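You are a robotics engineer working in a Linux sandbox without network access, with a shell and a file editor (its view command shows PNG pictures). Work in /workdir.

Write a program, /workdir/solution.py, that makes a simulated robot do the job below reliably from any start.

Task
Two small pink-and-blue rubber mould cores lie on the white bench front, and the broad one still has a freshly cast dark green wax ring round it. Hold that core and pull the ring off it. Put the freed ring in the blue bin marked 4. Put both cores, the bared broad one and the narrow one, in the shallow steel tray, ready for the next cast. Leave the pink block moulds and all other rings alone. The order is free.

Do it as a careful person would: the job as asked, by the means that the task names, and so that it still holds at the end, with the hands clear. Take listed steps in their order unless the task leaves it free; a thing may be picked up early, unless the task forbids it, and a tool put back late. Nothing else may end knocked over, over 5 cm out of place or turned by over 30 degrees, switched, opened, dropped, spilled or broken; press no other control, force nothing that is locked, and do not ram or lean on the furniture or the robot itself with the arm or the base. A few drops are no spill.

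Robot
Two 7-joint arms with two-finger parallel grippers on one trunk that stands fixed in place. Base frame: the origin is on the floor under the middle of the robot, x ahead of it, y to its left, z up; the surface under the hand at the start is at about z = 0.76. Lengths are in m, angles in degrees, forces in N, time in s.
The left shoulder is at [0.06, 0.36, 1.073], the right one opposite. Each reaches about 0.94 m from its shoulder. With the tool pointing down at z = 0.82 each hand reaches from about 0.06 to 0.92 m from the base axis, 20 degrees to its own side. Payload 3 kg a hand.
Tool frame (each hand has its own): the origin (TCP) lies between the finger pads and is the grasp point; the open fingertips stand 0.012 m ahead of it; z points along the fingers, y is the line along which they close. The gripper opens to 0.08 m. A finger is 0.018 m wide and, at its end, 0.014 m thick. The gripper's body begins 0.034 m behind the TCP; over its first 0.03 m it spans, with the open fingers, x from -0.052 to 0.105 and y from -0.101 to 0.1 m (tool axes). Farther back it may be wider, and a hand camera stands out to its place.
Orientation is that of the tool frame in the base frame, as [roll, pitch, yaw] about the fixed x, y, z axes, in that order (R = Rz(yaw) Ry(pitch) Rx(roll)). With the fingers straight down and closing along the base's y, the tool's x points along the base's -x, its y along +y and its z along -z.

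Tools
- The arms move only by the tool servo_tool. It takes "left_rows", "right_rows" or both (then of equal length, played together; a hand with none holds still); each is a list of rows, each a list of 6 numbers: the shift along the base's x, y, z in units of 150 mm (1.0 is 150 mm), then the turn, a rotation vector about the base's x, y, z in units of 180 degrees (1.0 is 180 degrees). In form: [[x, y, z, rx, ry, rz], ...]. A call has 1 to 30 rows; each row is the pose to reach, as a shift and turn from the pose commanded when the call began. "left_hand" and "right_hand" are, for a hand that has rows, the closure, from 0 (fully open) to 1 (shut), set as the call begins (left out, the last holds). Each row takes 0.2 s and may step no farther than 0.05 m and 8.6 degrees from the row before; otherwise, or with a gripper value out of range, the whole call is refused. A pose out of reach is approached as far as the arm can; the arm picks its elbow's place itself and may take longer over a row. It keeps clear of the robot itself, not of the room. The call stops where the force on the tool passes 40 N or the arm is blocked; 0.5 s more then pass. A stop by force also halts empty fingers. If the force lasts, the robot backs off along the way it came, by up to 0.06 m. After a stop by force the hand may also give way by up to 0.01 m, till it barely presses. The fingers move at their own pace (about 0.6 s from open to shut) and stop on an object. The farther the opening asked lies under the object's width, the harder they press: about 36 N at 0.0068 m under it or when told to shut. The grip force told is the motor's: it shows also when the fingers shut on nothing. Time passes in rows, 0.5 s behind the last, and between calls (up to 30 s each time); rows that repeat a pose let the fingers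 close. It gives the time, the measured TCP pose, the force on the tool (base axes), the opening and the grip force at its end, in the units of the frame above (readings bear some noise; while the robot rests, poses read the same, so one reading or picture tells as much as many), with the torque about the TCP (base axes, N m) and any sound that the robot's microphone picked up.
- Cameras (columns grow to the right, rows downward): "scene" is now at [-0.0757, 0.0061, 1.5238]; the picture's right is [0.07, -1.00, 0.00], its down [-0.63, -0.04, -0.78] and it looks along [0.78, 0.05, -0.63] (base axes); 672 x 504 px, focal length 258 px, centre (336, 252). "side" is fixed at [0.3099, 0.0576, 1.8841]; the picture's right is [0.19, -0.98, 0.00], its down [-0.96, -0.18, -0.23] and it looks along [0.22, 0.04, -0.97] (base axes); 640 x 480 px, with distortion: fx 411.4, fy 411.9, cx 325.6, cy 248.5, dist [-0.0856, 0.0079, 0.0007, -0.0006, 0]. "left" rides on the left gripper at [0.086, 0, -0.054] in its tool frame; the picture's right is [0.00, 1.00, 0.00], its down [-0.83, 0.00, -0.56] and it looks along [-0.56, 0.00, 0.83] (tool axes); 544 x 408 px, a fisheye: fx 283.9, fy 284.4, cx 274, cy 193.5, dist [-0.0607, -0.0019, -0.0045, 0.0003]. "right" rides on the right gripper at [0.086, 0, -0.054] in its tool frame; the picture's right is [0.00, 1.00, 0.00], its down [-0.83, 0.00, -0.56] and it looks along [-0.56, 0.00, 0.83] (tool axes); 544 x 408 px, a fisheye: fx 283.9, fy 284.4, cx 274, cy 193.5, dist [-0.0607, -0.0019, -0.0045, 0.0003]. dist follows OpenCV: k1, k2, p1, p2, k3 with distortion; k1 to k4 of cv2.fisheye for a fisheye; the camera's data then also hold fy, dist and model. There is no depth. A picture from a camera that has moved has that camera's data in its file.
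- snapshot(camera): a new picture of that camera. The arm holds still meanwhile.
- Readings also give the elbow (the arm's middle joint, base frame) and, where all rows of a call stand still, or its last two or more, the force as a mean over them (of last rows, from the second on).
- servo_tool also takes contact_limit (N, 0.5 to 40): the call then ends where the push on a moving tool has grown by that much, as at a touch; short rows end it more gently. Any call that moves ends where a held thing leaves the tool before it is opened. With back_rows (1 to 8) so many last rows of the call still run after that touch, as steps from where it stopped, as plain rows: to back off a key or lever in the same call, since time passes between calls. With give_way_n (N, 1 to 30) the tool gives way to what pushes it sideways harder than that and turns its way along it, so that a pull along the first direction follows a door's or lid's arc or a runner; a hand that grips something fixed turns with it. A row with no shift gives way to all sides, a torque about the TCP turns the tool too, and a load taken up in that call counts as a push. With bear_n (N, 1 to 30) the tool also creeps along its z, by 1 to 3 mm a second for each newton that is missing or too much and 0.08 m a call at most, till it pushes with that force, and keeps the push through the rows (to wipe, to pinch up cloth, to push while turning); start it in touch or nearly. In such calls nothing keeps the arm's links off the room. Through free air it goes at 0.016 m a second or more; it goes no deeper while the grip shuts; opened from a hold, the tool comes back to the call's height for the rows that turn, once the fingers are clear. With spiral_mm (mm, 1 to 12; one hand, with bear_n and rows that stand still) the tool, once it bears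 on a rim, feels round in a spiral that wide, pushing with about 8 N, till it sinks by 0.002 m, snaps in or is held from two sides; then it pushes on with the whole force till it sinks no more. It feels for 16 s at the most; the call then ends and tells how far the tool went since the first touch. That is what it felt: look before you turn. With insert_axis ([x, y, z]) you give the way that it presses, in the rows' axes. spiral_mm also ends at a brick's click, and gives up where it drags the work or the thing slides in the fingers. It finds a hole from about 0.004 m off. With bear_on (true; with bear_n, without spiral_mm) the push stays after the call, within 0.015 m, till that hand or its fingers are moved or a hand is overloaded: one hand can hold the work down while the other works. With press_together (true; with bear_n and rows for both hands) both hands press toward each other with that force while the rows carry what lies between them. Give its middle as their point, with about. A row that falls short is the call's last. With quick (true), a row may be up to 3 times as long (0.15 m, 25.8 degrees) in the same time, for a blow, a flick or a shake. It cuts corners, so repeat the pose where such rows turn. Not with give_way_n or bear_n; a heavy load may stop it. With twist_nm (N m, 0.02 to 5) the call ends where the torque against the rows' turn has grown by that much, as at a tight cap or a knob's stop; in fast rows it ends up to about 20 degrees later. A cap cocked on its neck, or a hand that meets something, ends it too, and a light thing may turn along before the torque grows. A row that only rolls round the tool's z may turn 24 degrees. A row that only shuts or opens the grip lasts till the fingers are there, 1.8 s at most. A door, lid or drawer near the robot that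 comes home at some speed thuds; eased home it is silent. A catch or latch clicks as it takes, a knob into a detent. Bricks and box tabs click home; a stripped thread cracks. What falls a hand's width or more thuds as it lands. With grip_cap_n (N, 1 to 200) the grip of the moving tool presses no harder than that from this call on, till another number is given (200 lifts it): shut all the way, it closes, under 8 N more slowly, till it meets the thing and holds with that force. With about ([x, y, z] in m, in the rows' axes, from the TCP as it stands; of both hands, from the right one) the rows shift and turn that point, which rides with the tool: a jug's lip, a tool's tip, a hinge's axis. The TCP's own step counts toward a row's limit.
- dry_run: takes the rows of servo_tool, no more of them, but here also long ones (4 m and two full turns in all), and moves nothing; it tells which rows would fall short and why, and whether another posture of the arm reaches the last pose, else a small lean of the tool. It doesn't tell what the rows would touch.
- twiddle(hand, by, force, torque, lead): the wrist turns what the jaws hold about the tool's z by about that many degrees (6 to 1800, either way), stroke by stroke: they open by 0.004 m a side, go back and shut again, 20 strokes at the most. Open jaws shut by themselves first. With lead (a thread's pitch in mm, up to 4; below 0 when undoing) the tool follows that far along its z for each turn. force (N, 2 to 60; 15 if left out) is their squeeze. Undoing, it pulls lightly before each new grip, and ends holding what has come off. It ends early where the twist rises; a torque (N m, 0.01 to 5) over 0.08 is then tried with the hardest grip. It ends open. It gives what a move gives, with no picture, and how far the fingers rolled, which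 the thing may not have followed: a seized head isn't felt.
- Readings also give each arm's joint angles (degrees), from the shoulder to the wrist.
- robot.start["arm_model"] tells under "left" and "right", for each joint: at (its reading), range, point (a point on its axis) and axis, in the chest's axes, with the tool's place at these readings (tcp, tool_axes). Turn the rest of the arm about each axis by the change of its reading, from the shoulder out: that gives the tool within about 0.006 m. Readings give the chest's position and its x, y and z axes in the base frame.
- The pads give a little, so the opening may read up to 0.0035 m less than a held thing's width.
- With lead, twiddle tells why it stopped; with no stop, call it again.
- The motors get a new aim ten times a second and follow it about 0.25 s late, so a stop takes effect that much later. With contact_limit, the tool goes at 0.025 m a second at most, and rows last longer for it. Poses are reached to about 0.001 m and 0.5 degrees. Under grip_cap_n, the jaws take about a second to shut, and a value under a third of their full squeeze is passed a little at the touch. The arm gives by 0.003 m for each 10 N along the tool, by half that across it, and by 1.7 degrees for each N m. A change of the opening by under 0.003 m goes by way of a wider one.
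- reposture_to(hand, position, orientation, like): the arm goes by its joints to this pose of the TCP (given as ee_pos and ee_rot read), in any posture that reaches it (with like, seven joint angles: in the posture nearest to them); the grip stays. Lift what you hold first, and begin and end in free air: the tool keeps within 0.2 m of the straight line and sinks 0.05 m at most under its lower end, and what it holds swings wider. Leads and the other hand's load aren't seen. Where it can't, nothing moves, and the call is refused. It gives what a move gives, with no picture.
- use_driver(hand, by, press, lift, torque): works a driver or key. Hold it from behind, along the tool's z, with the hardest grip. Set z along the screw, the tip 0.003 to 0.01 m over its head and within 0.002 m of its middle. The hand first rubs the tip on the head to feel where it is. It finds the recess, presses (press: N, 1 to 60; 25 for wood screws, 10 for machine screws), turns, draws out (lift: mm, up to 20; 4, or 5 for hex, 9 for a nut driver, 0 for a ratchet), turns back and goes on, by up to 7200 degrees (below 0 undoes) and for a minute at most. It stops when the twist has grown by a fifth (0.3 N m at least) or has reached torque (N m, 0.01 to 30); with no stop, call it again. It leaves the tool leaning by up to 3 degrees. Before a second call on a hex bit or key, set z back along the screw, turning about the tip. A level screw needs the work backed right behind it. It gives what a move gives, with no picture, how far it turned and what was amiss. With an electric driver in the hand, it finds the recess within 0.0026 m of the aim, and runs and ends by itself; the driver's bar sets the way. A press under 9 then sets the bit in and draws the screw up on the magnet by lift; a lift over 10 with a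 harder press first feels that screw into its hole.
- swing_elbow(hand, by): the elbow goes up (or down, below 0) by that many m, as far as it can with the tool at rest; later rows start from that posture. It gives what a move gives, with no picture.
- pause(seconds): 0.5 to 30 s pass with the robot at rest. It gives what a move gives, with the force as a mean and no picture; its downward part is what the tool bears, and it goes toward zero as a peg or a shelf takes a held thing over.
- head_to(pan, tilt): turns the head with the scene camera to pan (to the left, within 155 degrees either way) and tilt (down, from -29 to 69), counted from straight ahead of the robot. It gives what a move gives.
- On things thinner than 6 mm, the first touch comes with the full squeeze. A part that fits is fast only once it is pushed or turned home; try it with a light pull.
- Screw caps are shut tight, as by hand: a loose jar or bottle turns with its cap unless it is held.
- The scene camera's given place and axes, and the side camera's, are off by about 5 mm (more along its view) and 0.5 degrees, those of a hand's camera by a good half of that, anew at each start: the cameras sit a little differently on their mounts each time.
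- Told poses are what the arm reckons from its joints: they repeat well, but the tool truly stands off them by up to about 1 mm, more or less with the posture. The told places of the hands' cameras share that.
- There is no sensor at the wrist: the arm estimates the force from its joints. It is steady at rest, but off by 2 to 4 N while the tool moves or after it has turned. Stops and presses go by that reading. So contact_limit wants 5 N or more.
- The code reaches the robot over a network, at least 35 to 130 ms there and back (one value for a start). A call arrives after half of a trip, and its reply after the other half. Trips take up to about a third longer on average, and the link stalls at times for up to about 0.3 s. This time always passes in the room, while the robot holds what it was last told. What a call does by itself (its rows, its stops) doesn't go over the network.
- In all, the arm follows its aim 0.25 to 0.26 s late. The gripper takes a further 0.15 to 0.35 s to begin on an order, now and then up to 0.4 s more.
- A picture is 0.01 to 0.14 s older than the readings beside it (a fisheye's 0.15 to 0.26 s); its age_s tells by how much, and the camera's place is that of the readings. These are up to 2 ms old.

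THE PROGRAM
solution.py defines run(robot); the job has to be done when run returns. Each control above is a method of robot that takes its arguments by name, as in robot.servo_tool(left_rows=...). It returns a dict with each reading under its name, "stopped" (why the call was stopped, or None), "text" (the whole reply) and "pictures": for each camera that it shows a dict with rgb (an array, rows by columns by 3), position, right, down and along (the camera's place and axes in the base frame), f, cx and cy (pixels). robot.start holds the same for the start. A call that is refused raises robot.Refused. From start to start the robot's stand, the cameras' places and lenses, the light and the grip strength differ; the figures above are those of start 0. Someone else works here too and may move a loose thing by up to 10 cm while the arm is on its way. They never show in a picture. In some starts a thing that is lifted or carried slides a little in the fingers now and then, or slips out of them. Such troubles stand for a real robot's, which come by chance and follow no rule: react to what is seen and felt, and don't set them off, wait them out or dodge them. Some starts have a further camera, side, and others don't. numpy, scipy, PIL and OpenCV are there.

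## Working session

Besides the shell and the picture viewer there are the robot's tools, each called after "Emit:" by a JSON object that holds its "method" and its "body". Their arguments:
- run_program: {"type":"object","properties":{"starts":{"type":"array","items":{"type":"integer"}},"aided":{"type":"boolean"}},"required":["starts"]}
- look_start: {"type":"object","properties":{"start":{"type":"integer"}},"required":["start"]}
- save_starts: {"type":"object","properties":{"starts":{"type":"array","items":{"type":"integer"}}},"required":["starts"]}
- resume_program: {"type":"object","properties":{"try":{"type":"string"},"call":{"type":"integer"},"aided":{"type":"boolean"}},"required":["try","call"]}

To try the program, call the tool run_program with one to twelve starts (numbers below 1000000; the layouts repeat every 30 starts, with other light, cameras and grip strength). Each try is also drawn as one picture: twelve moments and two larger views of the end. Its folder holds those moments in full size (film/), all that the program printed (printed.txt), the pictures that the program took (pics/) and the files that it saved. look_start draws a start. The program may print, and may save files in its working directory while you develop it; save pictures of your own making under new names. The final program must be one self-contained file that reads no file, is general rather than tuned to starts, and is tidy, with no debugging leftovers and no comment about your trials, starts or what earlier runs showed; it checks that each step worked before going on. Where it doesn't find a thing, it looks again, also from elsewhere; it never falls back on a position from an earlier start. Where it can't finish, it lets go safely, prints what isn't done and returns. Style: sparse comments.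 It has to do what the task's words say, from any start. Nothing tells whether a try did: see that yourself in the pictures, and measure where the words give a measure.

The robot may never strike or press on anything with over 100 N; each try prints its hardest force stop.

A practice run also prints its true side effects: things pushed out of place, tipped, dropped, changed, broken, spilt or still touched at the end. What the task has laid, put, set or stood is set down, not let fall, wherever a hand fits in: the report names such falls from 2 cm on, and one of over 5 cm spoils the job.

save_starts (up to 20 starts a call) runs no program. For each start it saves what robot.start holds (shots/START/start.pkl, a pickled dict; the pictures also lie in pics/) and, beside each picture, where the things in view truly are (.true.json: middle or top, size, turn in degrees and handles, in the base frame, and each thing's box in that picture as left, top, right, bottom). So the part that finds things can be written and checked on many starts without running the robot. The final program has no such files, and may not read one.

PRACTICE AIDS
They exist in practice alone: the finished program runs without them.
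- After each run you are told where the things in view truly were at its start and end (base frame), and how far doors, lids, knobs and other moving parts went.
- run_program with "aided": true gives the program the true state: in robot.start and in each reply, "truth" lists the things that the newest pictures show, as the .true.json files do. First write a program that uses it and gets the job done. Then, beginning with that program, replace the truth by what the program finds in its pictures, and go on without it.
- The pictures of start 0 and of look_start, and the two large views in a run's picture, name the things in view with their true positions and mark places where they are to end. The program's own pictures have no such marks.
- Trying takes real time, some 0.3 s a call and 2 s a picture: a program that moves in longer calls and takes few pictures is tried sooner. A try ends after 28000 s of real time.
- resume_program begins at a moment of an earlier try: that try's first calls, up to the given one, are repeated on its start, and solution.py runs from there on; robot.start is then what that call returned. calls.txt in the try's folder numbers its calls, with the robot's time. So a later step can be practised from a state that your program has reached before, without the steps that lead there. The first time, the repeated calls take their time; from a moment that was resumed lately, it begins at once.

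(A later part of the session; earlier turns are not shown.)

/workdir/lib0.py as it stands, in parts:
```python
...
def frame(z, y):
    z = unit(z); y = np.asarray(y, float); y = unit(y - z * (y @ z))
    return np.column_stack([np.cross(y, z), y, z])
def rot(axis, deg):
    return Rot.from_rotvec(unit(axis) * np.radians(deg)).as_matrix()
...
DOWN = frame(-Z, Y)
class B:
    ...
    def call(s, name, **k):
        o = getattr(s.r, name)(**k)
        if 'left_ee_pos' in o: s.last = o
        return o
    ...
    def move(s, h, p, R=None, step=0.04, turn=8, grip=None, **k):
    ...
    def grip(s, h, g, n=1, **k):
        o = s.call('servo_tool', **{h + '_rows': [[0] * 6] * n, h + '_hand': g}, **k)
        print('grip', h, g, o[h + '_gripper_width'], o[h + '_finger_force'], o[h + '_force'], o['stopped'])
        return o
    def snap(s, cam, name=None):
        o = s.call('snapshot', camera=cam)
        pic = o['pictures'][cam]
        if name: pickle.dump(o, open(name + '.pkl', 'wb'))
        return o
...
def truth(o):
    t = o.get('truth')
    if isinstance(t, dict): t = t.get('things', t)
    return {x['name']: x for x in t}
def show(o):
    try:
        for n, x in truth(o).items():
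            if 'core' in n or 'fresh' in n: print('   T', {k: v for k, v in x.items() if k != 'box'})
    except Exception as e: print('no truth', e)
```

View /workdir/runs/003_start0/film.png

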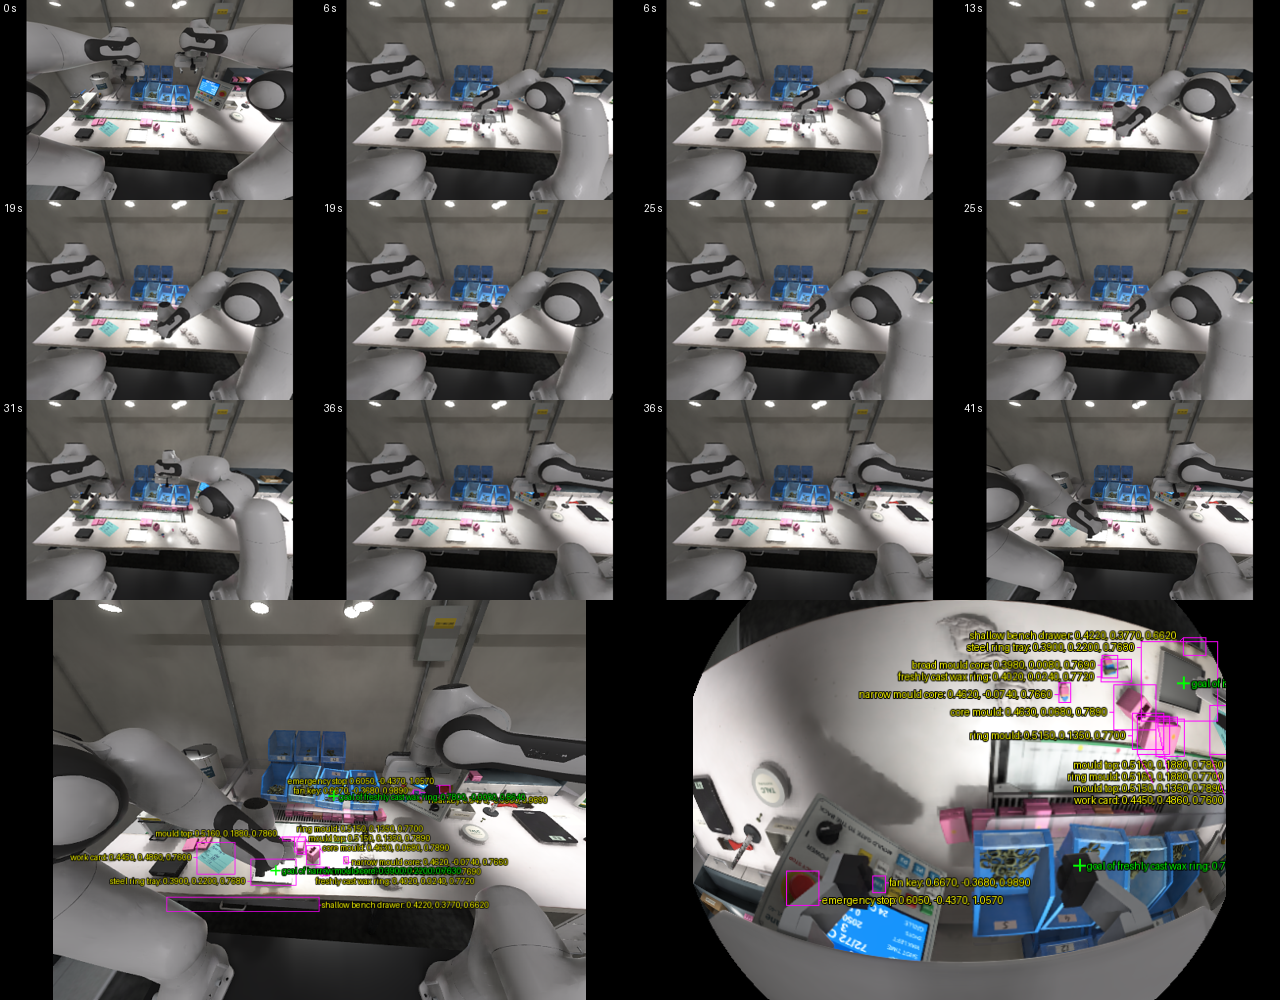

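```bash
cd /workdir; cat > mont.py <<'E'
import sys,pickle,numpy as np,cv2
def load(f):
    if f.endswith('.pkl'):
        o=pickle.load(open(f,'rb')); return list(o['pictures'].values())[0]['rgb'][:,:,::-1].copy()
    return cv2.imread(f)
def mont(ims,cols,out):
    h=max(i.shape[0] for i in ims);w=max(i.shape[1] for i in ims)
    M=np.zeros((h*((len(ims)+cols-1)//cols),w*cols,3),np.uint8)
    for k,i in enumerate(ims): M[h*(k//cols):h*(k//cols)+i.shape[0],w*(k%cols):w*(k%cols)+i.shape[1]]=i
    cv2.imwrite(out,M)
if __name__=='__main__':
    mont([load(f) for f in sys.argv[3:]],int(sys.argv[2]),sys.argv[1])
E
cd runs/003_start0; python3 ../../mont.py ../../v/a.png 3 a0.pkl a1.pkl b0.pkl b1.pkl b2.pkl b3.pkl b4.pkl b5.pkl n0.pkl;  python3 ../../mont.py ../../v/b.png 3 n1.pkl c0.pkl c1.pkl c2.pkl t0.pkl t1.pkl; python3 - <<'E'
import pickle,glob
T={}
for f in glob.glob('*.pkl'):
    for t in pickle.load(open(f,'rb'))['truth']: T[(t['name'],str(t.get('centre',t.get('top'))))]=t
for k in sorted(T):
    if 'key' not in k[0]: print(T[k])
E
```

```text
{'name': 'broad mould core', 'centre': [0.398, 0.008, 0.769], 'size': [0.012, 0.018, 0.032], 'yaw': 22.0, 'tilt': 74, 'foot_top_z': [0.759, 0.779]}
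{'name': 'core mould', 'centre': [0.463, 0.068, 0.789], 'size': [0.041, 0.046, 0.058], 'yaw': -124.0, 'tilt': 0, 'foot_top_z': [0.76, 0.818]}
{'name': 'core mould', 'centre': [0.464, 0.067, 0.789], 'size': [0.041, 0.046, 0.058], 'yaw': -121.0, 'tilt': 0, 'foot_top_z': [0.76, 0.818]}
{'name': 'emergency stop', 'centre': [0.605, -0.437, 1.057], 'handles': [[0.601, -0.434, 1.058]], 'moves': 'slides', 'axis': [0.73, -0.65, -0.21], 'now': 0.0, 'shut_open': [0.0, 0.007]}
{'name': 'freshly cast wax ring', 'centre': [0.402, 0.024, 0.772], 'size': [0.023, 0.053, 0.011], 'yaw': 22.0, 'tilt': 74, 'foot_top_z': [0.759, 0.784]}
{'name': 'mould top', 'centre': [0.515, 0.135, 0.789], 'size': [0.048, 0.064, 0.022], 'yaw': -91.0, 'tilt': 0, 'foot_top_z': [0.778, 0.8]}
{'name': 'mould top', 'centre': [0.516, 0.188, 0.786], 'size': [0.055, 0.069, 0.018], 'yaw': -91.0, 'tilt': 0, 'foot_top_z': [0.778, 0.795]}
{'name': 'mould top', 'centre': [0.722, -0.097, 0.789], 'size': [0.053, 0.068, 0.022], 'yaw': -89.0, 'tilt': 0, 'foot_top_z': [0.778, 0.8]}
{'name': 'mould top', 'centre': [0.733, -0.037, 0.787], 'size': [0.049, 0.068, 0.018], 'yaw': -90.0, 'tilt': 0, 'foot_top_z': [0.778, 0.796]}
{'name': 'mould top', 'centre': [0.737, 0.014, 0.786], 'size': [0.046, 0.068, 0.016], 'yaw': -89.0, 'tilt': 0, 'foot_top_z': [0.778, 0.794]}
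{'name': 'narrow mould core', 'centre': [0.462, -0.074, 0.766], 'size': [0.015, 0.032, 0.012], 'yaw': -79.0, 'tilt': 0, 'foot_top_z': [0.76, 0.772]}
{'name': 'parts bin', 'centre': [0.78, -0.008, 0.913], 'size': [0.135, 0.201, 0.106], 'yaw': -100.0, 'tilt': 0, 'foot_top_z': [0.86, 0.966]}
{'name': 'parts bin marked four', 'top': [0.78, -0.008, 0.864], 'size': [0.113, 0.176], 'yaw': -100.0}
{'name': 'power switch', 'centre': [0.595, -0.428, 0.964], 'handles': [[0.591, -0.424, 0.965]], 'moves': 'turns', 'axis': [0.73, -0.65, -0.21], 'pivot': [0.601, -0.434, 0.962], 'now': 90.0, 'shut_open': [0.0, 90.0]}
{'name': 'ring mould', 'centre': [0.515, 0.135, 0.77], 'size': [0.048, 0.064, 0.02], 'yaw': -91.0, 'tilt': 0, 'foot_top_z': [0.76, 0.78]}
{'name': 'ring mould', 'centre': [0.516, 0.188, 0.77], 'size': [0.055, 0.069, 0.02], 'yaw': -91.0, 'tilt': 0, 'foot_top_z': [0.76, 0.78]}
{'name': 'ring mould', 'centre': [0.722, -0.097, 0.77], 'size': [0.053, 0.068, 0.02], 'yaw': -89.0, 'tilt': 0, 'foot_top_z': [0.76, 0.78]}
{'name': 'ring mould', 'centre': [0.733, -0.037, 0.77], 'size': [0.049, 0.068, 0.02], 'yaw': -90.0, 'tilt': 0, 'foot_top_z': [0.76, 0.78]}
{'name': 'ring mould', 'centre': [0.737, 0.014, 0.77], 'size': [0.046, 0.068, 0.02], 'yaw': -89.0, 'tilt': 0, 'foot_top_z': [0.76, 0.78]}
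{'name': 'ring mould', 'centre': [0.739, 0.063, 0.77], 'size': [0.05, 0.068, 0.02], 'yaw': -91.0, 'tilt': 0, 'foot_top_z': [0.76, 0.78]}
{'name': 'shallow bench drawer', 'centre': [0.422, 0.377, 0.662], 'handles': [[0.27, 0.378, 0.666]], 'moves': 'slides', 'axis': [-1.0, 0.0, 0.0], 'now': 0.0, 'shut_open': [0.0, 0.155]}
{'name': 'steel ring tray', 'top': [0.39, 0.22, 0.763], 'size': [0.153, 0.103], 'yaw': -90.0}
{'name': 'steel ring tray', 'centre': [0.39, 0.22, 0.768], 'size': [0.16, 0.11, 0.016], 'yaw': -90.0, 'tilt': 0, 'foot_top_z': [0.76, 0.776]}
{'name': 'talc pouch', 'centre': [0.424, -0.196, 0.778], 'corners': [[0.51, -0.168, 0.768], [0.471, -0.135, 0.775], [0.344, -0.243, 0.768], [0.349, -0.267, 0.76]], 'top_z': 0.804}
{'name': 'wax ring', 'centre': [0.703, -0.17, 0.872], 'size': [0.023, 0.041, 0.011], 'yaw': 175.0, 'tilt': 32, 'foot_top_z': [0.86, 0.884]}
{'name': 'wax ring', 'centre': [0.718, -0.138, 0.873], 'size': [0.023, 0.041, 0.011], 'yaw': 5.0, 'tilt': 34, 'foot_top_z': [0.862, 0.884]}
{'name': 'wax ring', 'centre': [0.725, -0.133, 0.868], 'size': [0.023, 0.041, 0.011], 'yaw': 42.0, 'tilt': 5, 'foot_top_z': [0.861, 0.876]}
{'name': 'wax ring', 'centre': [0.73, 0.02, 0.868], 'size': [0.023, 0.041, 0.011], 'yaw': -20.0, 'tilt': 4, 'foot_top_z': [0.861, 0.875]}
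{'name': 'wax ring', 'centre': [0.746, -0.126, 0.876], 'size': [0.023, 0.041, 0.011], 'yaw': -178.0, 'tilt': 21, 'foot_top_z': [0.863, 0.89]}
{'name': 'wax ring', 'centre': [0.748, -0.001, 0.869], 'size': [0.023, 0.041, 0.011], 'yaw': -45.0, 'tilt': 17, 'foot_top_z': [0.858, 0.879]}
{'name': 'wax ring', 'centre': [0.749, -0.023, 0.868], 'size': [0.023, 0.041, 0.011], 'yaw': 6.0, 'tilt': 4, 'foot_top_z': [0.861, 0.875]}
{'name': 'wax ring', 'centre': [0.758, 0.024, 0.868], 'size': [0.023, 0.041, 0.011], 'yaw': -66.0, 'tilt': 4, 'foot_top_z': [0.861, 0.875]}
{'name': 'wax ring', 'centre': [0.775, 0.094, 0.875], 'size': [0.023, 0.041, 0.011], 'yaw': -117.0, 'tilt': 29, 'foot_top_z': [0.861, 0.889]}
{'name': 'wax ring', 'centre': [0.776, 0.003, 0.868], 'size': [0.023, 0.041, 0.011], 'yaw': -60.0, 'tilt': 5, 'foot_top_z': [0.861, 0.875]}
{'name': 'wax ring', 'centre': [0.781, -0.012, 0.872], 'size': [0.023, 0.041, 0.011], 'yaw': -179.0, 'tilt': 21, 'foot_top_z': [0.859, 0.885]}
{'name': 'wax ring', 'centre': [0.781, -0.025, 0.874], 'size': [0.023, 0.041, 0.011], 'yaw': 164.0, 'tilt': 23, 'foot_top_z': [0.86, 0.888]}
{'name': 'wax ring', 'centre': [0.788, -0.027, 0.877], 'size': [0.023, 0.041, 0.011], 'yaw': 46.0, 'tilt': 24, 'foot_top_z': [0.863, 0.891]}
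{'name': 'work card', 'centre': [0.445, 0.486, 0.76], 'corners': [[0.526, 0.527, 0.76], [0.434, 0.576, 0.76], [0.364, 0.445, 0.761], [0.457, 0.396, 0.76]], 'top_z': 0.761, 'own_corners': [[0.434, 0.576, 0.76], [0.364, 0.445, 0.761], [0.457, 0.396, 0.76], [0.526, 0.527, 0.76]], 'lies_open': 1.0}
```

View /workdir/v/a.png

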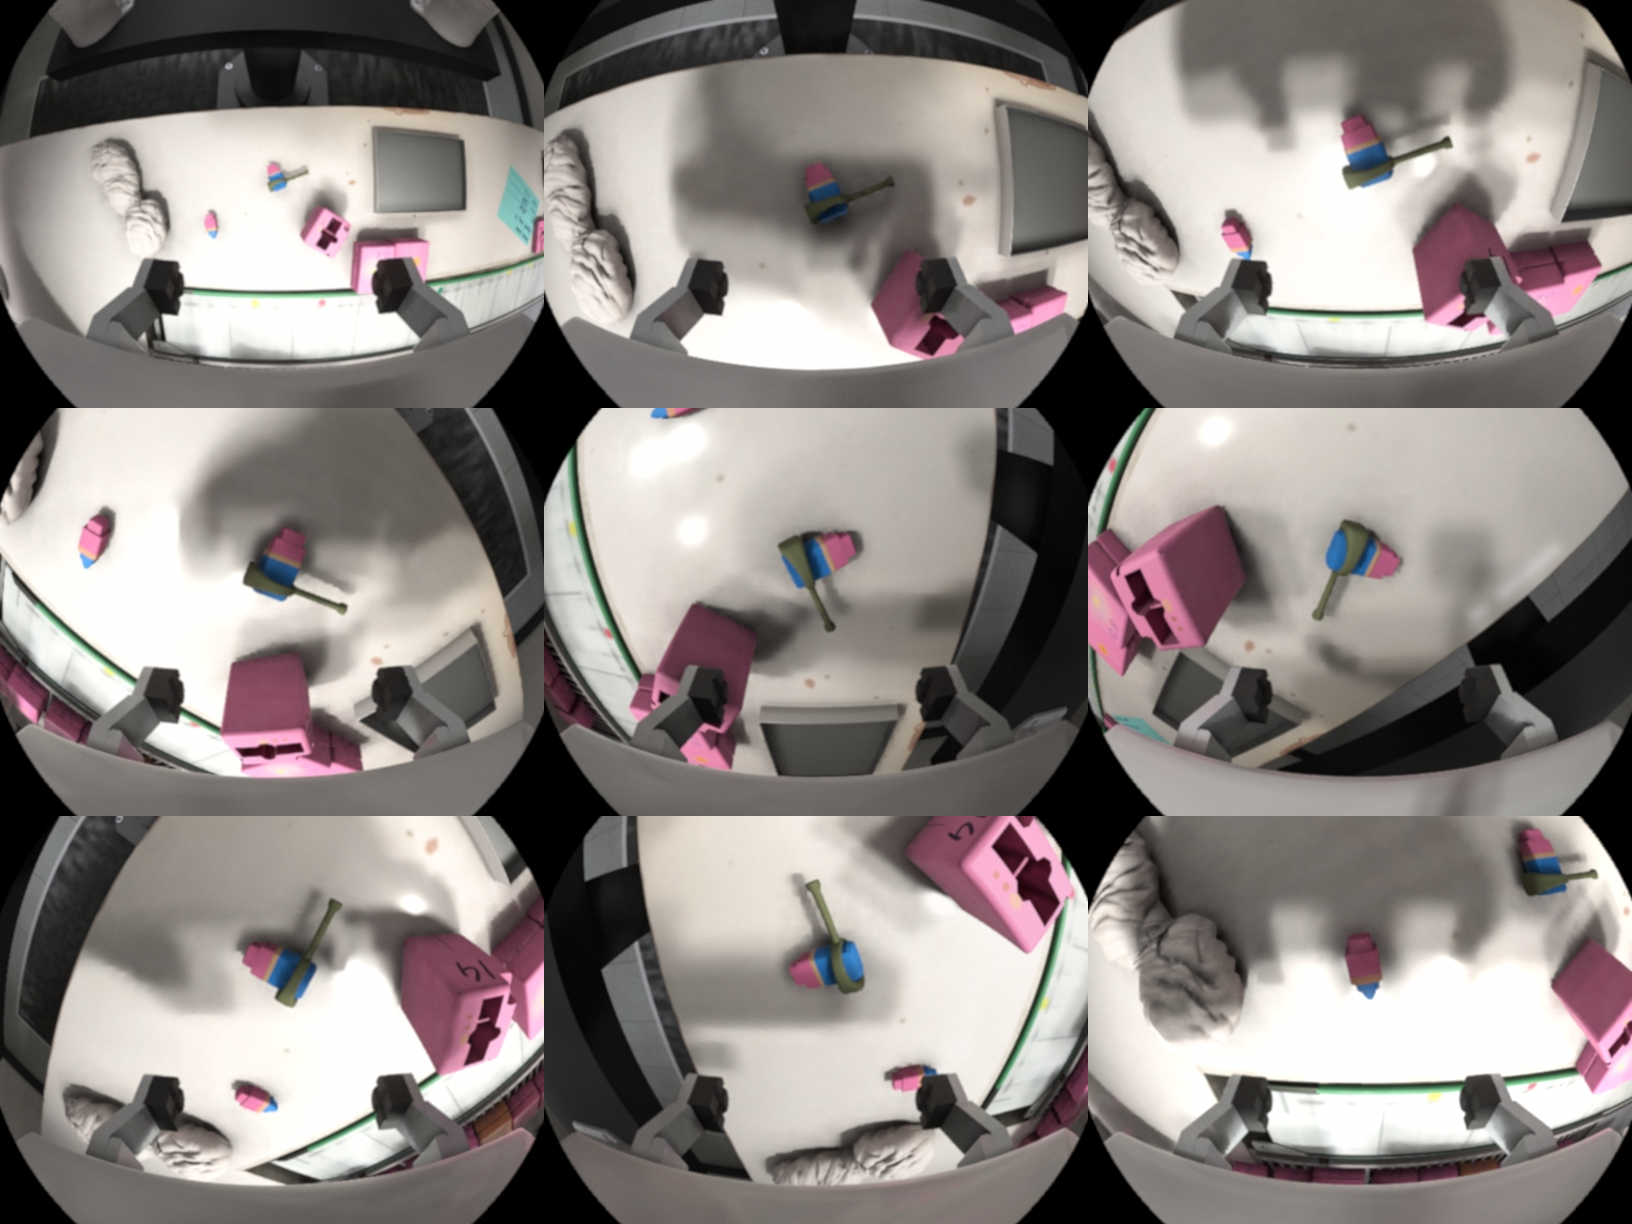

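View /workdir/v/b.png

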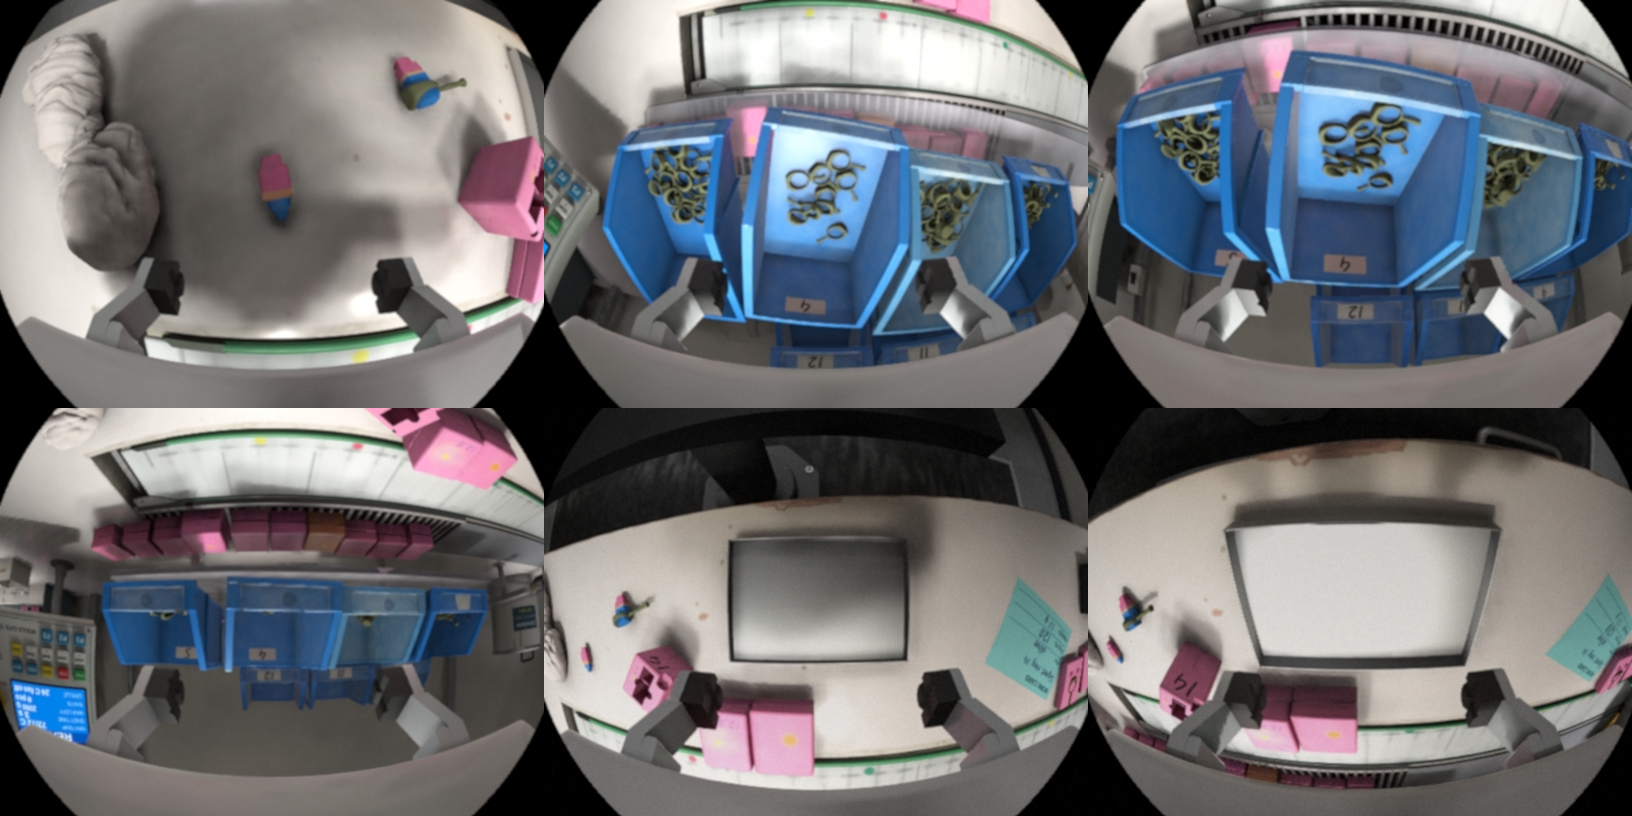

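```bash
cd /workdir; cat > geo.py <<'E'
import numpy as np,cv2,pickle
def project(pic,P):
    P=np.asarray(P,float); d=P-pic['position']
    x,y,z=d@pic['right'],d@pic['down'],d@pic['along']
    k=pic.get('dist')
    if pic.get('model')=='fisheye':
        r=np.hypot(x,y)+1e-12; t=np.arctan2(r,z); td=t*(1+k[0]*t**2+k[1]*t**4+k[2]*t**6+k[3]*t**8)
        u,v=x/r*td,y/r*td
    else:
        u,v=x/z,y/z
        if k is not None:
            r2=u*u+v*v;g=1+k[0]*r2+k[1]*r2**2+k[4]*r2**3
            u,v=u*g+2*k[2]*u*v+k[3]*(r2+2*u*u),v*g+k[2]*(r2+2*v*v)+2*k[3]*u*v
    return np.stack([pic['cx']+pic['f']*u,pic['cy']+pic.get('fy',pic['f'])*v],-1)
def lp(f):
    return list(pickle.load(open(f,'rb'))['pictures'].values())[0]
def facing(pic,c,half=0.035,res=0.000125,up=(0,0,1)):
    a=np.asarray(c)-pic['position'];a/=np.linalg.norm(a)
    r=np.cross(a,up);r/=np.linalg.norm(r);d=np.cross(a,r)
    g=np.arange(-half,half,res)
    P=np.asarray(c)+g[None,:,None]*r+g[:,None,None]*d
    uv=project(pic,P).astype(np.float32)
    return cv2.remap(pic['rgb'],uv[...,0],uv[...,1],cv2.INTER_CUBIC)[:,:,::-1].copy(),a
E
python3 - <<'E'
from geo import *
from mont import mont
ims=[]
for n in ['a1','b0','b1','b2','b3','b4','b5','n1']:
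    p=lp(f'runs/003_start0/{n}.pkl')
    im,a=facing(p,[0.398,0.016,0.769] if n!='n1' else [0.462,-0.074,0.766],up=(0.01,0,1) if n[0]=='b' else (1,0,0),half=0.032,res=0.000133)
    for k in range(0,im.shape[1],75): cv2.line(im,(k,0),(k,8),(0,0,255)); cv2.line(im,(0,k),(8,k),(0,0,255))
    cv2.putText(im,n+str(a.round(2)),(20,30),0,0.6,(0,0,255));ims.append(im)
mont(ims,4,'v/a.png')
E
```

```text
(no output)
```

View /workdir/v/a.png

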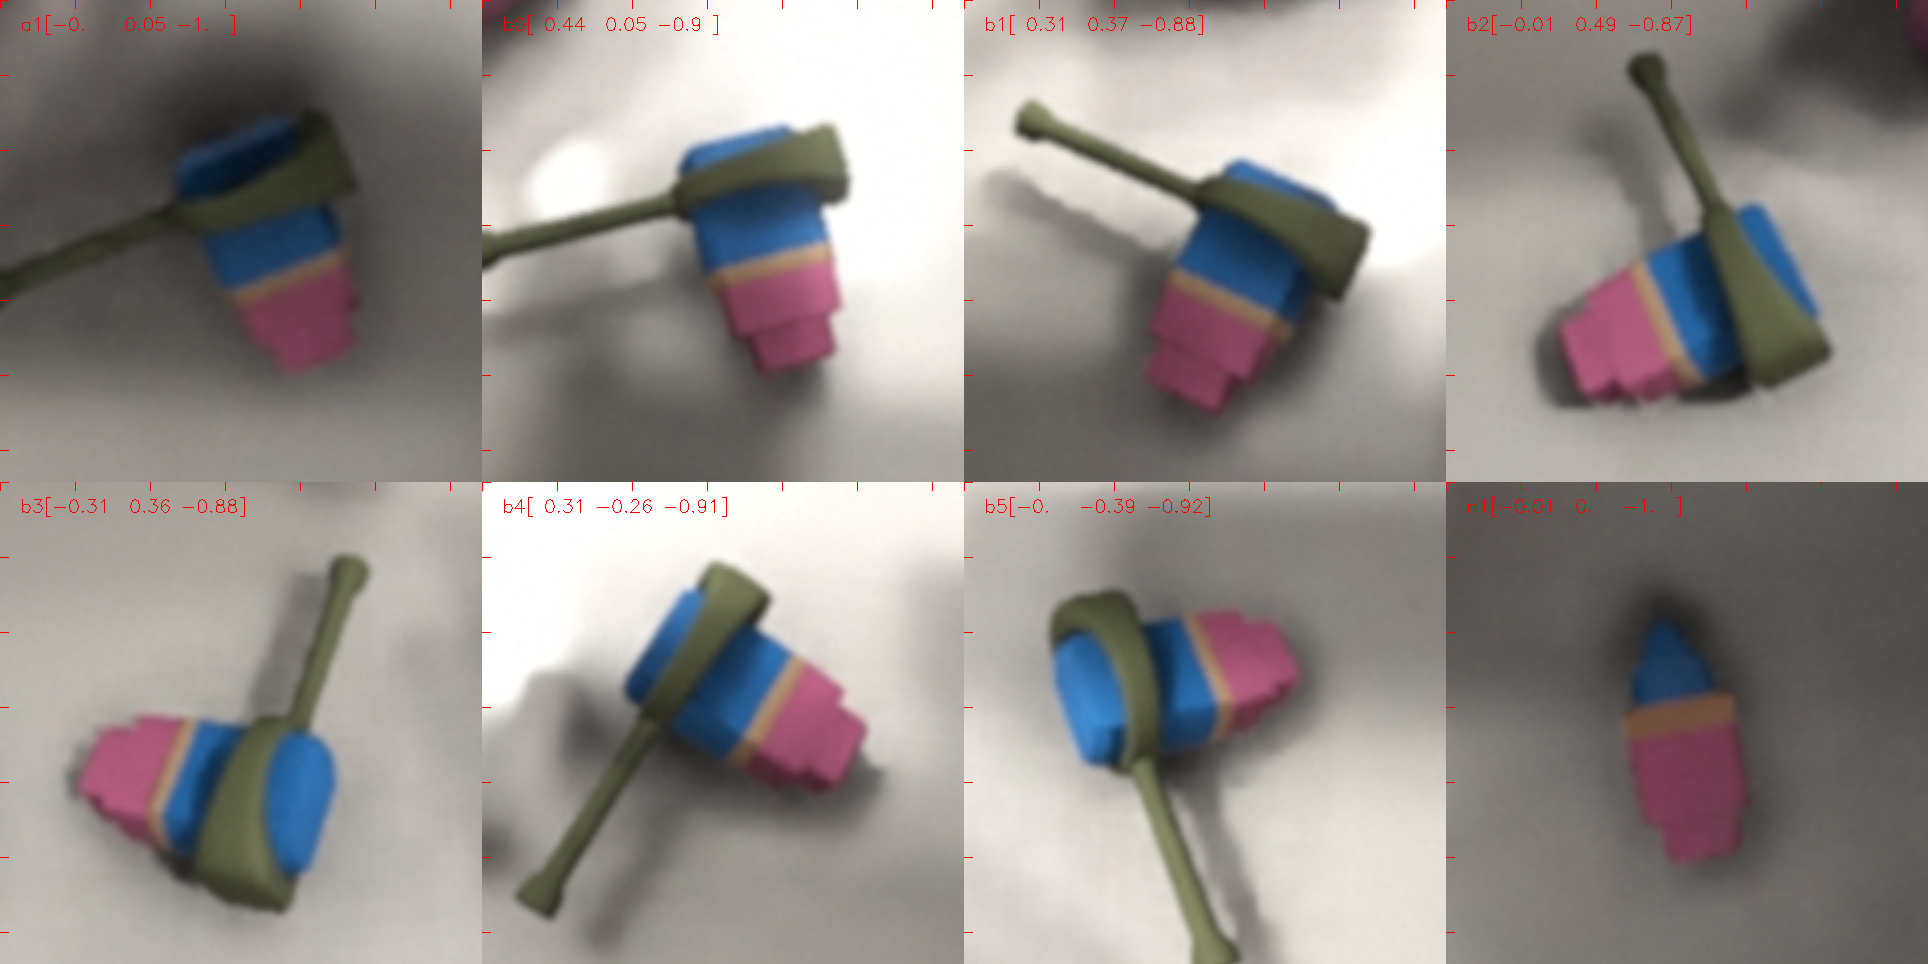

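```bash
cd /workdir; python3 - <<'E'
from geo import *
from mont import mont
from lib0 import *
ims=[]
c=np.array([0.78,-0.008,0.86]);R=rot(Z,-10)
def W(p): return c+np.asarray(p,float)@R.T
for n in ['c0','c1','c2']:
    p=lp(f'runs/003_start0/{n}.pkl')
    S=3
    im=cv2.resize(p['rgb'][:,:,::-1],None,fx=S,fy=S,interpolation=cv2.INTER_CUBIC)
    im=(255*(im/255.)**0.75).astype(np.uint8)
    def line(a,b,col=(0,0,255)):
        uv=(project(p,W(np.linspace(a,b,20)))+0.5)*S-0.5
        cv2.polylines(im,[uv.round().astype(np.int32)],False,col,1)
    for s in (-1,1):
        line([-.1,s*.0675,.106],[.1,s*.0675,.106]); line([s*.1,-.0675,.106],[s*.1,.0675,.106])
        line([-.088,s*.0565,.004],[.088,s*.0565,.004],(0,255,255)); line([s*.088,-.0565,.004],[s*.088,.0565,.004],(0,255,255))
    im=im[90*S:340*S,170*S:400*S] if n!='c1' else im[45*S:295*S,170*S:400*S]
    ims.append(im)
mont(ims,3,'v/a.png')
E
```

```text
(no output)
```

View /workdir/v/a.png

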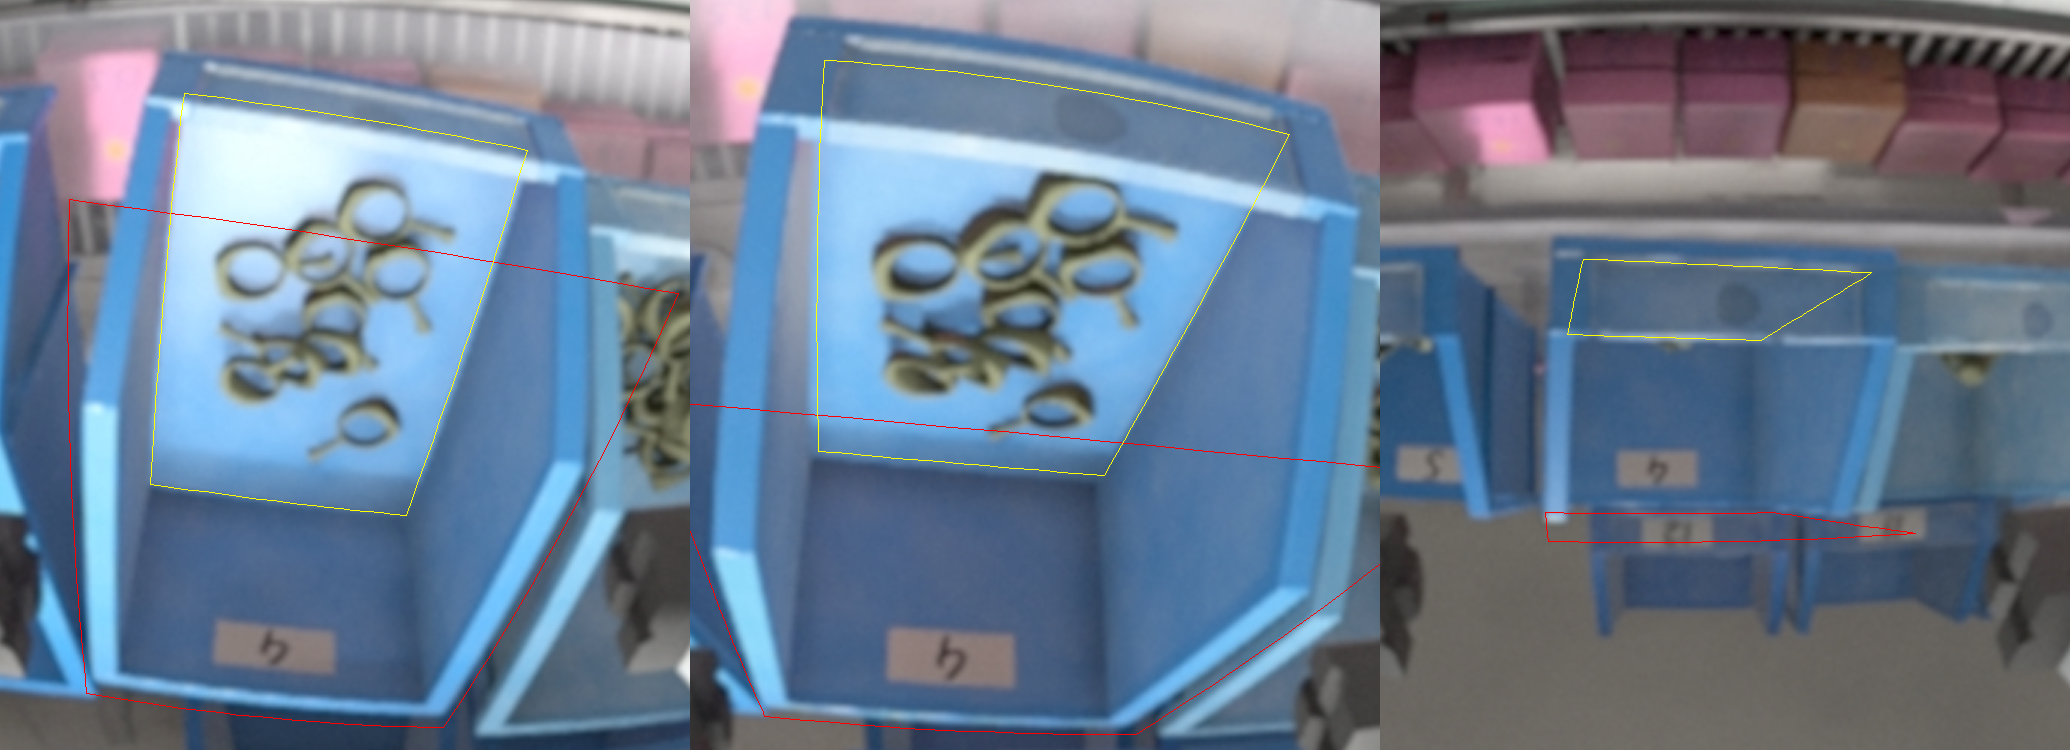

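```bash
cd /workdir; cat >> geo.py <<'E'
def rays(pic,uv):
    uv=np.asarray(uv,float)
    u=(uv[...,0]-pic['cx'])/pic['f'];v=(uv[...,1]-pic['cy'])/pic.get('fy',pic['f'])
    k=pic.get('dist')
    if pic.get('model')=='fisheye':
        td=np.hypot(u,v)+1e-12;t=td.copy()
        for _ in range(12): t=td/(1+k[0]*t**2+k[1]*t**4+k[2]*t**6+k[3]*t**8)
        x,y,z=u/td*np.sin(t),v/td*np.sin(t),np.cos(t)
    else:
        x,y=u,v
        if k is not None:
            for _ in range(12):
                r2=x*x+y*y;g=1+k[0]*r2+k[1]*r2**2+k[4]*r2**3
                x,y=(u-2*k[2]*x*y-k[3]*(r2+2*x*x))/g,(v-k[2]*(r2+2*y*y)-2*k[3]*x*y)/g
        z=np.ones_like(x)
    d=x[...,None]*pic['right']+y[...,None]*pic['down']+z[...,None]*pic['along']
    return d/np.linalg.norm(d,axis=-1,keepdims=True)
def tri(obs):
    A=np.zeros((3,3));b=np.zeros(3)
    for p,uv in obs:
        d=rays(p,uv);M=np.eye(3)-np.outer(d,d);A+=M;b+=M@p['position']
    x=np.linalg.solve(A,b)
    return x,[float(np.linalg.norm(project(p,x)-uv).round(1)) for p,uv in obs]
E
python3 - <<'E'
from geo import *
from lib0 import *
c=np.array([0.78,-0.008,0.86]);R=rot(Z,-10)
P=[lp(f'runs/003_start0/{n}.pkl') for n in ['c0','c1','c2']]
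off=[(0,90),(690,45),(1380,90)]
pts={'ftr':[(148,98),(761,116),(1550,330)],'ftl':[(583,173),(1357,206),(1895,340)],'str':[(85,403),(713,549),(1545,512)],'stl':[(580,463),(1307,590),(1853,510)],'btr':[(92,682),(760,706),None],'btl':[(443,714),(1130,724),None],'fbr':[(165,53),(793,17),(1553,238)],'fbl':[(558,117),(1320,104),(1880,250)],'lab':[(274,647),(951,657),(1657,468)],'l1':[(215,620),(888,627),(1618,450)],'l2':[(335,673),(1016,688),(1697,487)],'stri':[(116,405),(754,552),(1567,512)],'stli':[(556,461),(1284,587),(1838,510)],'bfr':[(155,495),(815,460),None],'bfl':[(402,520),(1100,483),None]}
for k,v in pts.items():
    obs=[(p,np.array([(q[0]-o[0]+.5)/3+170-.5,(q[1]+.5)/3+o[1]-.5])) for p,q,o in zip(P,v,off) if q]
    x,e=tri(obs);print(k,((x-c)@R*1000).round(1),e)
E
```

```text
ftr [-93.9 -65.4  32.1] [2.7, 2.7, 2.1]
ftl [-93.6  64.8  32.3] [2.2, 1.6, 1.3]
str [-38.3 -66.5  99.6] [2.5, 2.5, 1.4]
stl [-38.8  65.5 100.2] [2.2, 3.4, 0.7]
btr [ 94.3 -67.1 103.8] [1.5, 1.5]
btl [ 93.4  64.4 103.6] [1.1, 1.1]
fbr [-97.7 -65.7  -0.9] [1.7, 2.0, 2.0]
fbl [-97.7  61.9  -1.4] [4.3, 2.2, 4.3]
lab [91.  -1.9 79.8] [2.2, 1.2, 1.1]
l1 [ 91.8 -24.7  69.8] [1.8, 1.3, 0.9]
l2 [88.5 20.9 90.8] [2.2, 1.3, 1.1]
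stri [-39.2 -57.9  99.5] [2.0, 2.8, 1.1]
stli [-38.8  58.6  99.8] [1.7, 2.7, 0.6]
bfr [ 93.6 -55.9   5.1] [1.4, 1.5]
bfl [87.2 54.4  8.1] [0.1, 0.1]
```

```bash
cd /workdir; cat > e2.py <<'E'
def run(robot):
    b = B(robot)
    T = truth(robot.start)
    c = np.array(T['broad mould core']['centre'])
    Rc = rot(Z, 22) @ rot(Y, -16)
    a, s, n = Rc.T
    RA = Rc @ DOWN
    g = c - 0.009 * a + 0.009 * n
    b.move('right', [0.45, -0.15, 1.1], DOWN)
    b.move('right', g + 0.06 * n, RA, grip=0.5)
    b.move('right', g + 0.01 * n, RA, step=0.02); show(b.snap('right', 'g0'))
    b.move('right', g, RA, step=0.005, contact_limit=8); show(b.snap('right', 'g1'))
    b.grip('right', 1); show(b.snap('right', 'g2'))
    b.move('right', g + 0.13 * Z, RA); show(b.snap('right', 'g3'))
    H = np.array([c[0] + 0.02, c[1] - 0.04, 0.92])
    al, be = 55, 65
    RA = rot(X, al) @ DOWN
    RB = frame([0, -np.sin(np.radians(be)), -np.cos(np.radians(be))], X)
    b.move('right', H, RA); show(b.snap('right', 'h0'))
    ring = H + RA @ [-0.019, 0, 0.009]
    u = RA[:, 1]
    tgt = ring + 0.034 * u - RB[:, 2] * 0.004
    b.move('left', tgt - RB[:, 2] * 0.15, RB); show(b.snap('left', 'h1')); b.snap('right', 'h1r'); b.snap('scene', 'h1s')
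    b.move('left', tgt - RB[:, 2] * 0.05, RB, grip=0.6); show(b.snap('left', 'h2')); b.snap('right', 'h2r')
    b.move('left', tgt, RB, step=0.01); show(b.snap('left', 'h3')); b.snap('right', 'h3r'); b.snap('scene', 'h3s'); b.snap('side', 'h3d')
    b.move('left', tgt, RB, step=0.01)
    o = b.grip('left', 1); print(o['text']); show(b.snap('left', 'h4'))
    for i in range(12):
        o = b.call('servo_tool', left_rows=[[0.002 / 0.15, 0, 0, 0, 0, 0]] * 3)
        print(i, o['left_ee_pos'], o['right_ee_pos'], o['left_force'], o['right_force'], o['left_gripper_width'], o['right_gripper_width'], o['stopped'], o.get('sound'))
        if i % 2: show(b.snap('left', 'p%d' % i))
    print(o['text'])
    b.move('left', tgt + 0.03 * X - RB[:, 2] * 0.08, RB); show(b.snap('left', 'h5')); show(b.snap('right', 'h5r'))
E
cat lib0.py e2.py > solution.py
```

```text
(no output)
```

Emit:
{"method": "run_program", "body": {"starts": [0], "aided": true}}

```text
start 0: the program ran to its end; ended at 38 s after 48 calls; force stops 0; side effects: core is still touched; ring work is still touched; picture: runs/004_start0/film.png
truly, at the start (base frame, m): broad mould core middle [0.398, 0.008, 0.769], turned 22.0 degrees; freshly cast wax ring middle [0.402, 0.024, 0.772], turned 22.0 degrees; parts bin marked four top [0.78, -0.008, 0.864], turned -100.0 degrees; steel ring tray top [0.39, 0.22, 0.763], turned -90.0 degrees; narrow mould core middle [0.462, -0.074, 0.766], turned -79.0 degrees; start key middle [0.726, -0.303, 0.989], slid to -0.0 (shut 0.0, open 0.002); stop key middle [0.706, -0.325, 0.989], slid to -0.0 (shut 0.0, open 0.002); back key middle [0.686, -0.347, 0.989], slid to -0.0 (shut 0.0, open 0.002); temp plus key middle [0.721, -0.299, 0.963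], slid to -0.0 (shut 0.0, open 0.002); temp minus key middle [0.702, -0.321, 0.963], slid to -0.0 (shut 0.0, open 0.002); fan key middle [0.667, -0.368, 0.989], slid to -0.0 (shut 0.0, open 0.002); time plus key middle [0.682, -0.343, 0.963], slid to -0.0 (shut 0.0, open 0.002); emergency stop middle [0.605, -0.437, 1.057], slid to 0.0 (shut 0.0, open 0.007); heat key middle [0.647, -0.39, 0.989], slid to -0.0 (shut 0.0, open 0.002); first program key middle [0.717, -0.295, 0.936], slid to -0.0 (shut 0.0, open 0.002); time minus key middle [0.662, -0.365, 0.963], slid to -0.0 (shut 0.0, open 0.002)
truly, at the end (base frame, m): broad mould core middle [0.427, -0.024, 0.915], turned 90.0 degrees; freshly cast wax ring middle [0.467, 0.055, 0.961], turned 91.0 degrees; parts bin marked four top [0.78, -0.008, 0.864], turned -100.0 degrees; steel ring tray top [0.39, 0.22, 0.763], turned -90.0 degrees; narrow mould core middle [0.462, -0.074, 0.766], turned -79.0 degrees; core mould middle [0.464, 0.067, 0.789], turned -121.0 degrees; mould top middle [0.515, 0.135, 0.789], turned -91.0 degrees; talc pouch middle [0.424, -0.196, 0.778]; ring mould middle [0.515, 0.135, 0.77], turned -91.0 degrees; mould top middle [0.516, 0.188, 0.786], turned -91.0 degrees; ring mould middle [0.516, 0.188, 0.77], turned -91.0 degrees; steel ring tray middle [0.39, 0.22, 0.768], turned -90.0 degrees; wax ring middle [0.73, 0.02, 0.868], turned -20.0 degrees; wax ring middle [0.748, -0.001, 0.869], turned -45.0 degrees; wax ring middle [0.758, 0.024, 0.868], turned -66.0 degrees; wax ring middle [0.703, -0.17, 0.872], turned 175.0 degrees
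truly, parts that move: start key slides from 0 (shut) to 2 (open) mm: -0 at the start, -0 to -0 on the way, -0 at the end; stop key slides from 0 (shut) to 2 (open) mm: -0 at the start, -0 to -0 on the way, -0 at the end; back key slides from 0 (shut) to 2 (open) mm: -0 at the start, -0 to -0 on the way, -0 at the end; temp plus key slides from 0 (shut) to 2 (open) mm: -0 at the start, -0 to -0 on the way, -0 at the end; temp minus key slides from 0 (shut) to 2 (open) mm: -0 at the start, -0 to -0 on the way, -0 at the end; fan key slides from 0 (shut) to 2 (open) mm: -0 at the start, -0 to -0 on the way, -0 at the end; time plus key slides from 0 (shut) to 2 (open) mm: -0 at the start, -0 to -0 on the way, -0 at the end; emergency stop slides from 0 (shut) to 7 (open) mm: 0 at the start, 0 to 0 on the way, 0 at the end
 -0.074, 0.766], 'size': [0.015, 0.032, 0.012], 'yaw': -79.0, 'tilt': 0, 'foot_top_z': [0.76, 0.772]}
   T {'name': 'core mould', 'centre': [0.464, 0.067, 0.789], 'size': [0.041, 0.046, 0.058], 'yaw': -121.0, 'tilt': 0, 'foot_top_z': [0.76, 0.818]}
clock: 36.7
left_ee_pos: [0.46, -0.002, 0.9439]
left_ee_rot: [179.3, 65.1, 89.3]
left_force: [-1.6, -4.4, 0.8]
left_mean force: [-1.66, -4.42, 0.96]
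left_moment: [0.63, -0.04, 0.09]
left_gripper_width: 0.0044
left_finger_force: 35.9
left_joint angles: [57.9, 9.2, -28.1, 139.2, 103.0, 56.6, -143.6]
left_elbow: [0.158, 0.277, 1.373]
right_ee_pos: [0.4177, -0.0315, 0.9202]
right_ee_rot: [124.9, -0.1, -179.9]
right_force: [-1.4, 2.5, 0.9]
right_mean force: [-1.41, 2.37, 0.99]
right_moment: [-0.05, -0.23, -0.1]
right_gripper_width: 0.0168
right_finger_force: 35.7
right_joint angles: [-2.2, 3.3, 35.4, 146.8, 97.1, 42.4, -52.4]
right_elbow: [0.147, -0.3148, 1.3851]
left joints allow a turn about the tool's z of: [60.0, -260.0]
chest position: [-0.0001, -0.0002, 1.0729]
chest axes: [[1.0, 0.0, 0.0], [0.0, 1.0, 0.0], [0.0, 0.0, 1.0]]
head pan, tilt: [3.9, 38.8]
move left [0.467  0.071  0.9782] err mm [ 0.3 -0.2  0.2] deg 0.2 None F [-0.2, -6.0, 1.7] w 0.0044 35.4 q [52.5, -0.2, -32.3, 144.3, 90.4, 58.3, -139.6] t 38.0
   T {'name': 'broad mould core', 'centre': [0.427, -0.024, 0.915], 'size': [0.012, 0.018, 0.032], 'yaw': 90.0, 'tilt': 89, 'foot_top_z': [0.904, 0.927]}
   T {'name': 'freshly cast wax ring', 'centre': [0.467, 0.055, 0.961], 'size': [0.023, 0.053, 0.011], 'yaw': 91.0, 'tilt': 90, 'foot_top_z': [0.932, 0.989]}
   T {'name': 'narrow mould core', 'centre': [0.462, -0.074, 0.766], 'size': [0.015, 0.032, 0.012], 'yaw': -79.0, 'tilt': 0, 'foot_top_z': [0.76, 0.772]}
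   T {'name': 'core mould', 'centre': [0.464, 0.067, 0.789], 'size': [0.041, 0.046, 0.058], 'yaw': -121.0, 'tilt': 0, 'foot_top_z': [0.76, 0.818]}
   T {'name': 'broad mould core', 'centre': [0.427, -0.024, 0.915], 'size': [0.012, 0.018, 0.032], 'yaw': 90.0, 'tilt': 88, 'foot_top_z': [0.904, 0.927]}
   T {'name': 'freshly cast wax ring', 'centre': [0.467, 0.055, 0.961], 'size': [0.023, 0.053, 0.011], 'yaw': 91.0, 'tilt': 90, 'foot_top_z': [0.932, 0.989]}
   T {'name': 'narrow mould core', 'centre': [0.462, -0.074, 0.766], 'size': [0.015, 0.032, 0.012], 'yaw': -79.0, 'tilt': 0, 'foot_top_z': [0.76, 0.772]}
   T {'name': 'core mould', 'centre': [0.464, 0.067, 0.789], 'size': [0.041, 0.046, 0.058], 'yaw': -121.0, 'tilt': 0, 'foot_top_z': [0.76, 0.818]}
```

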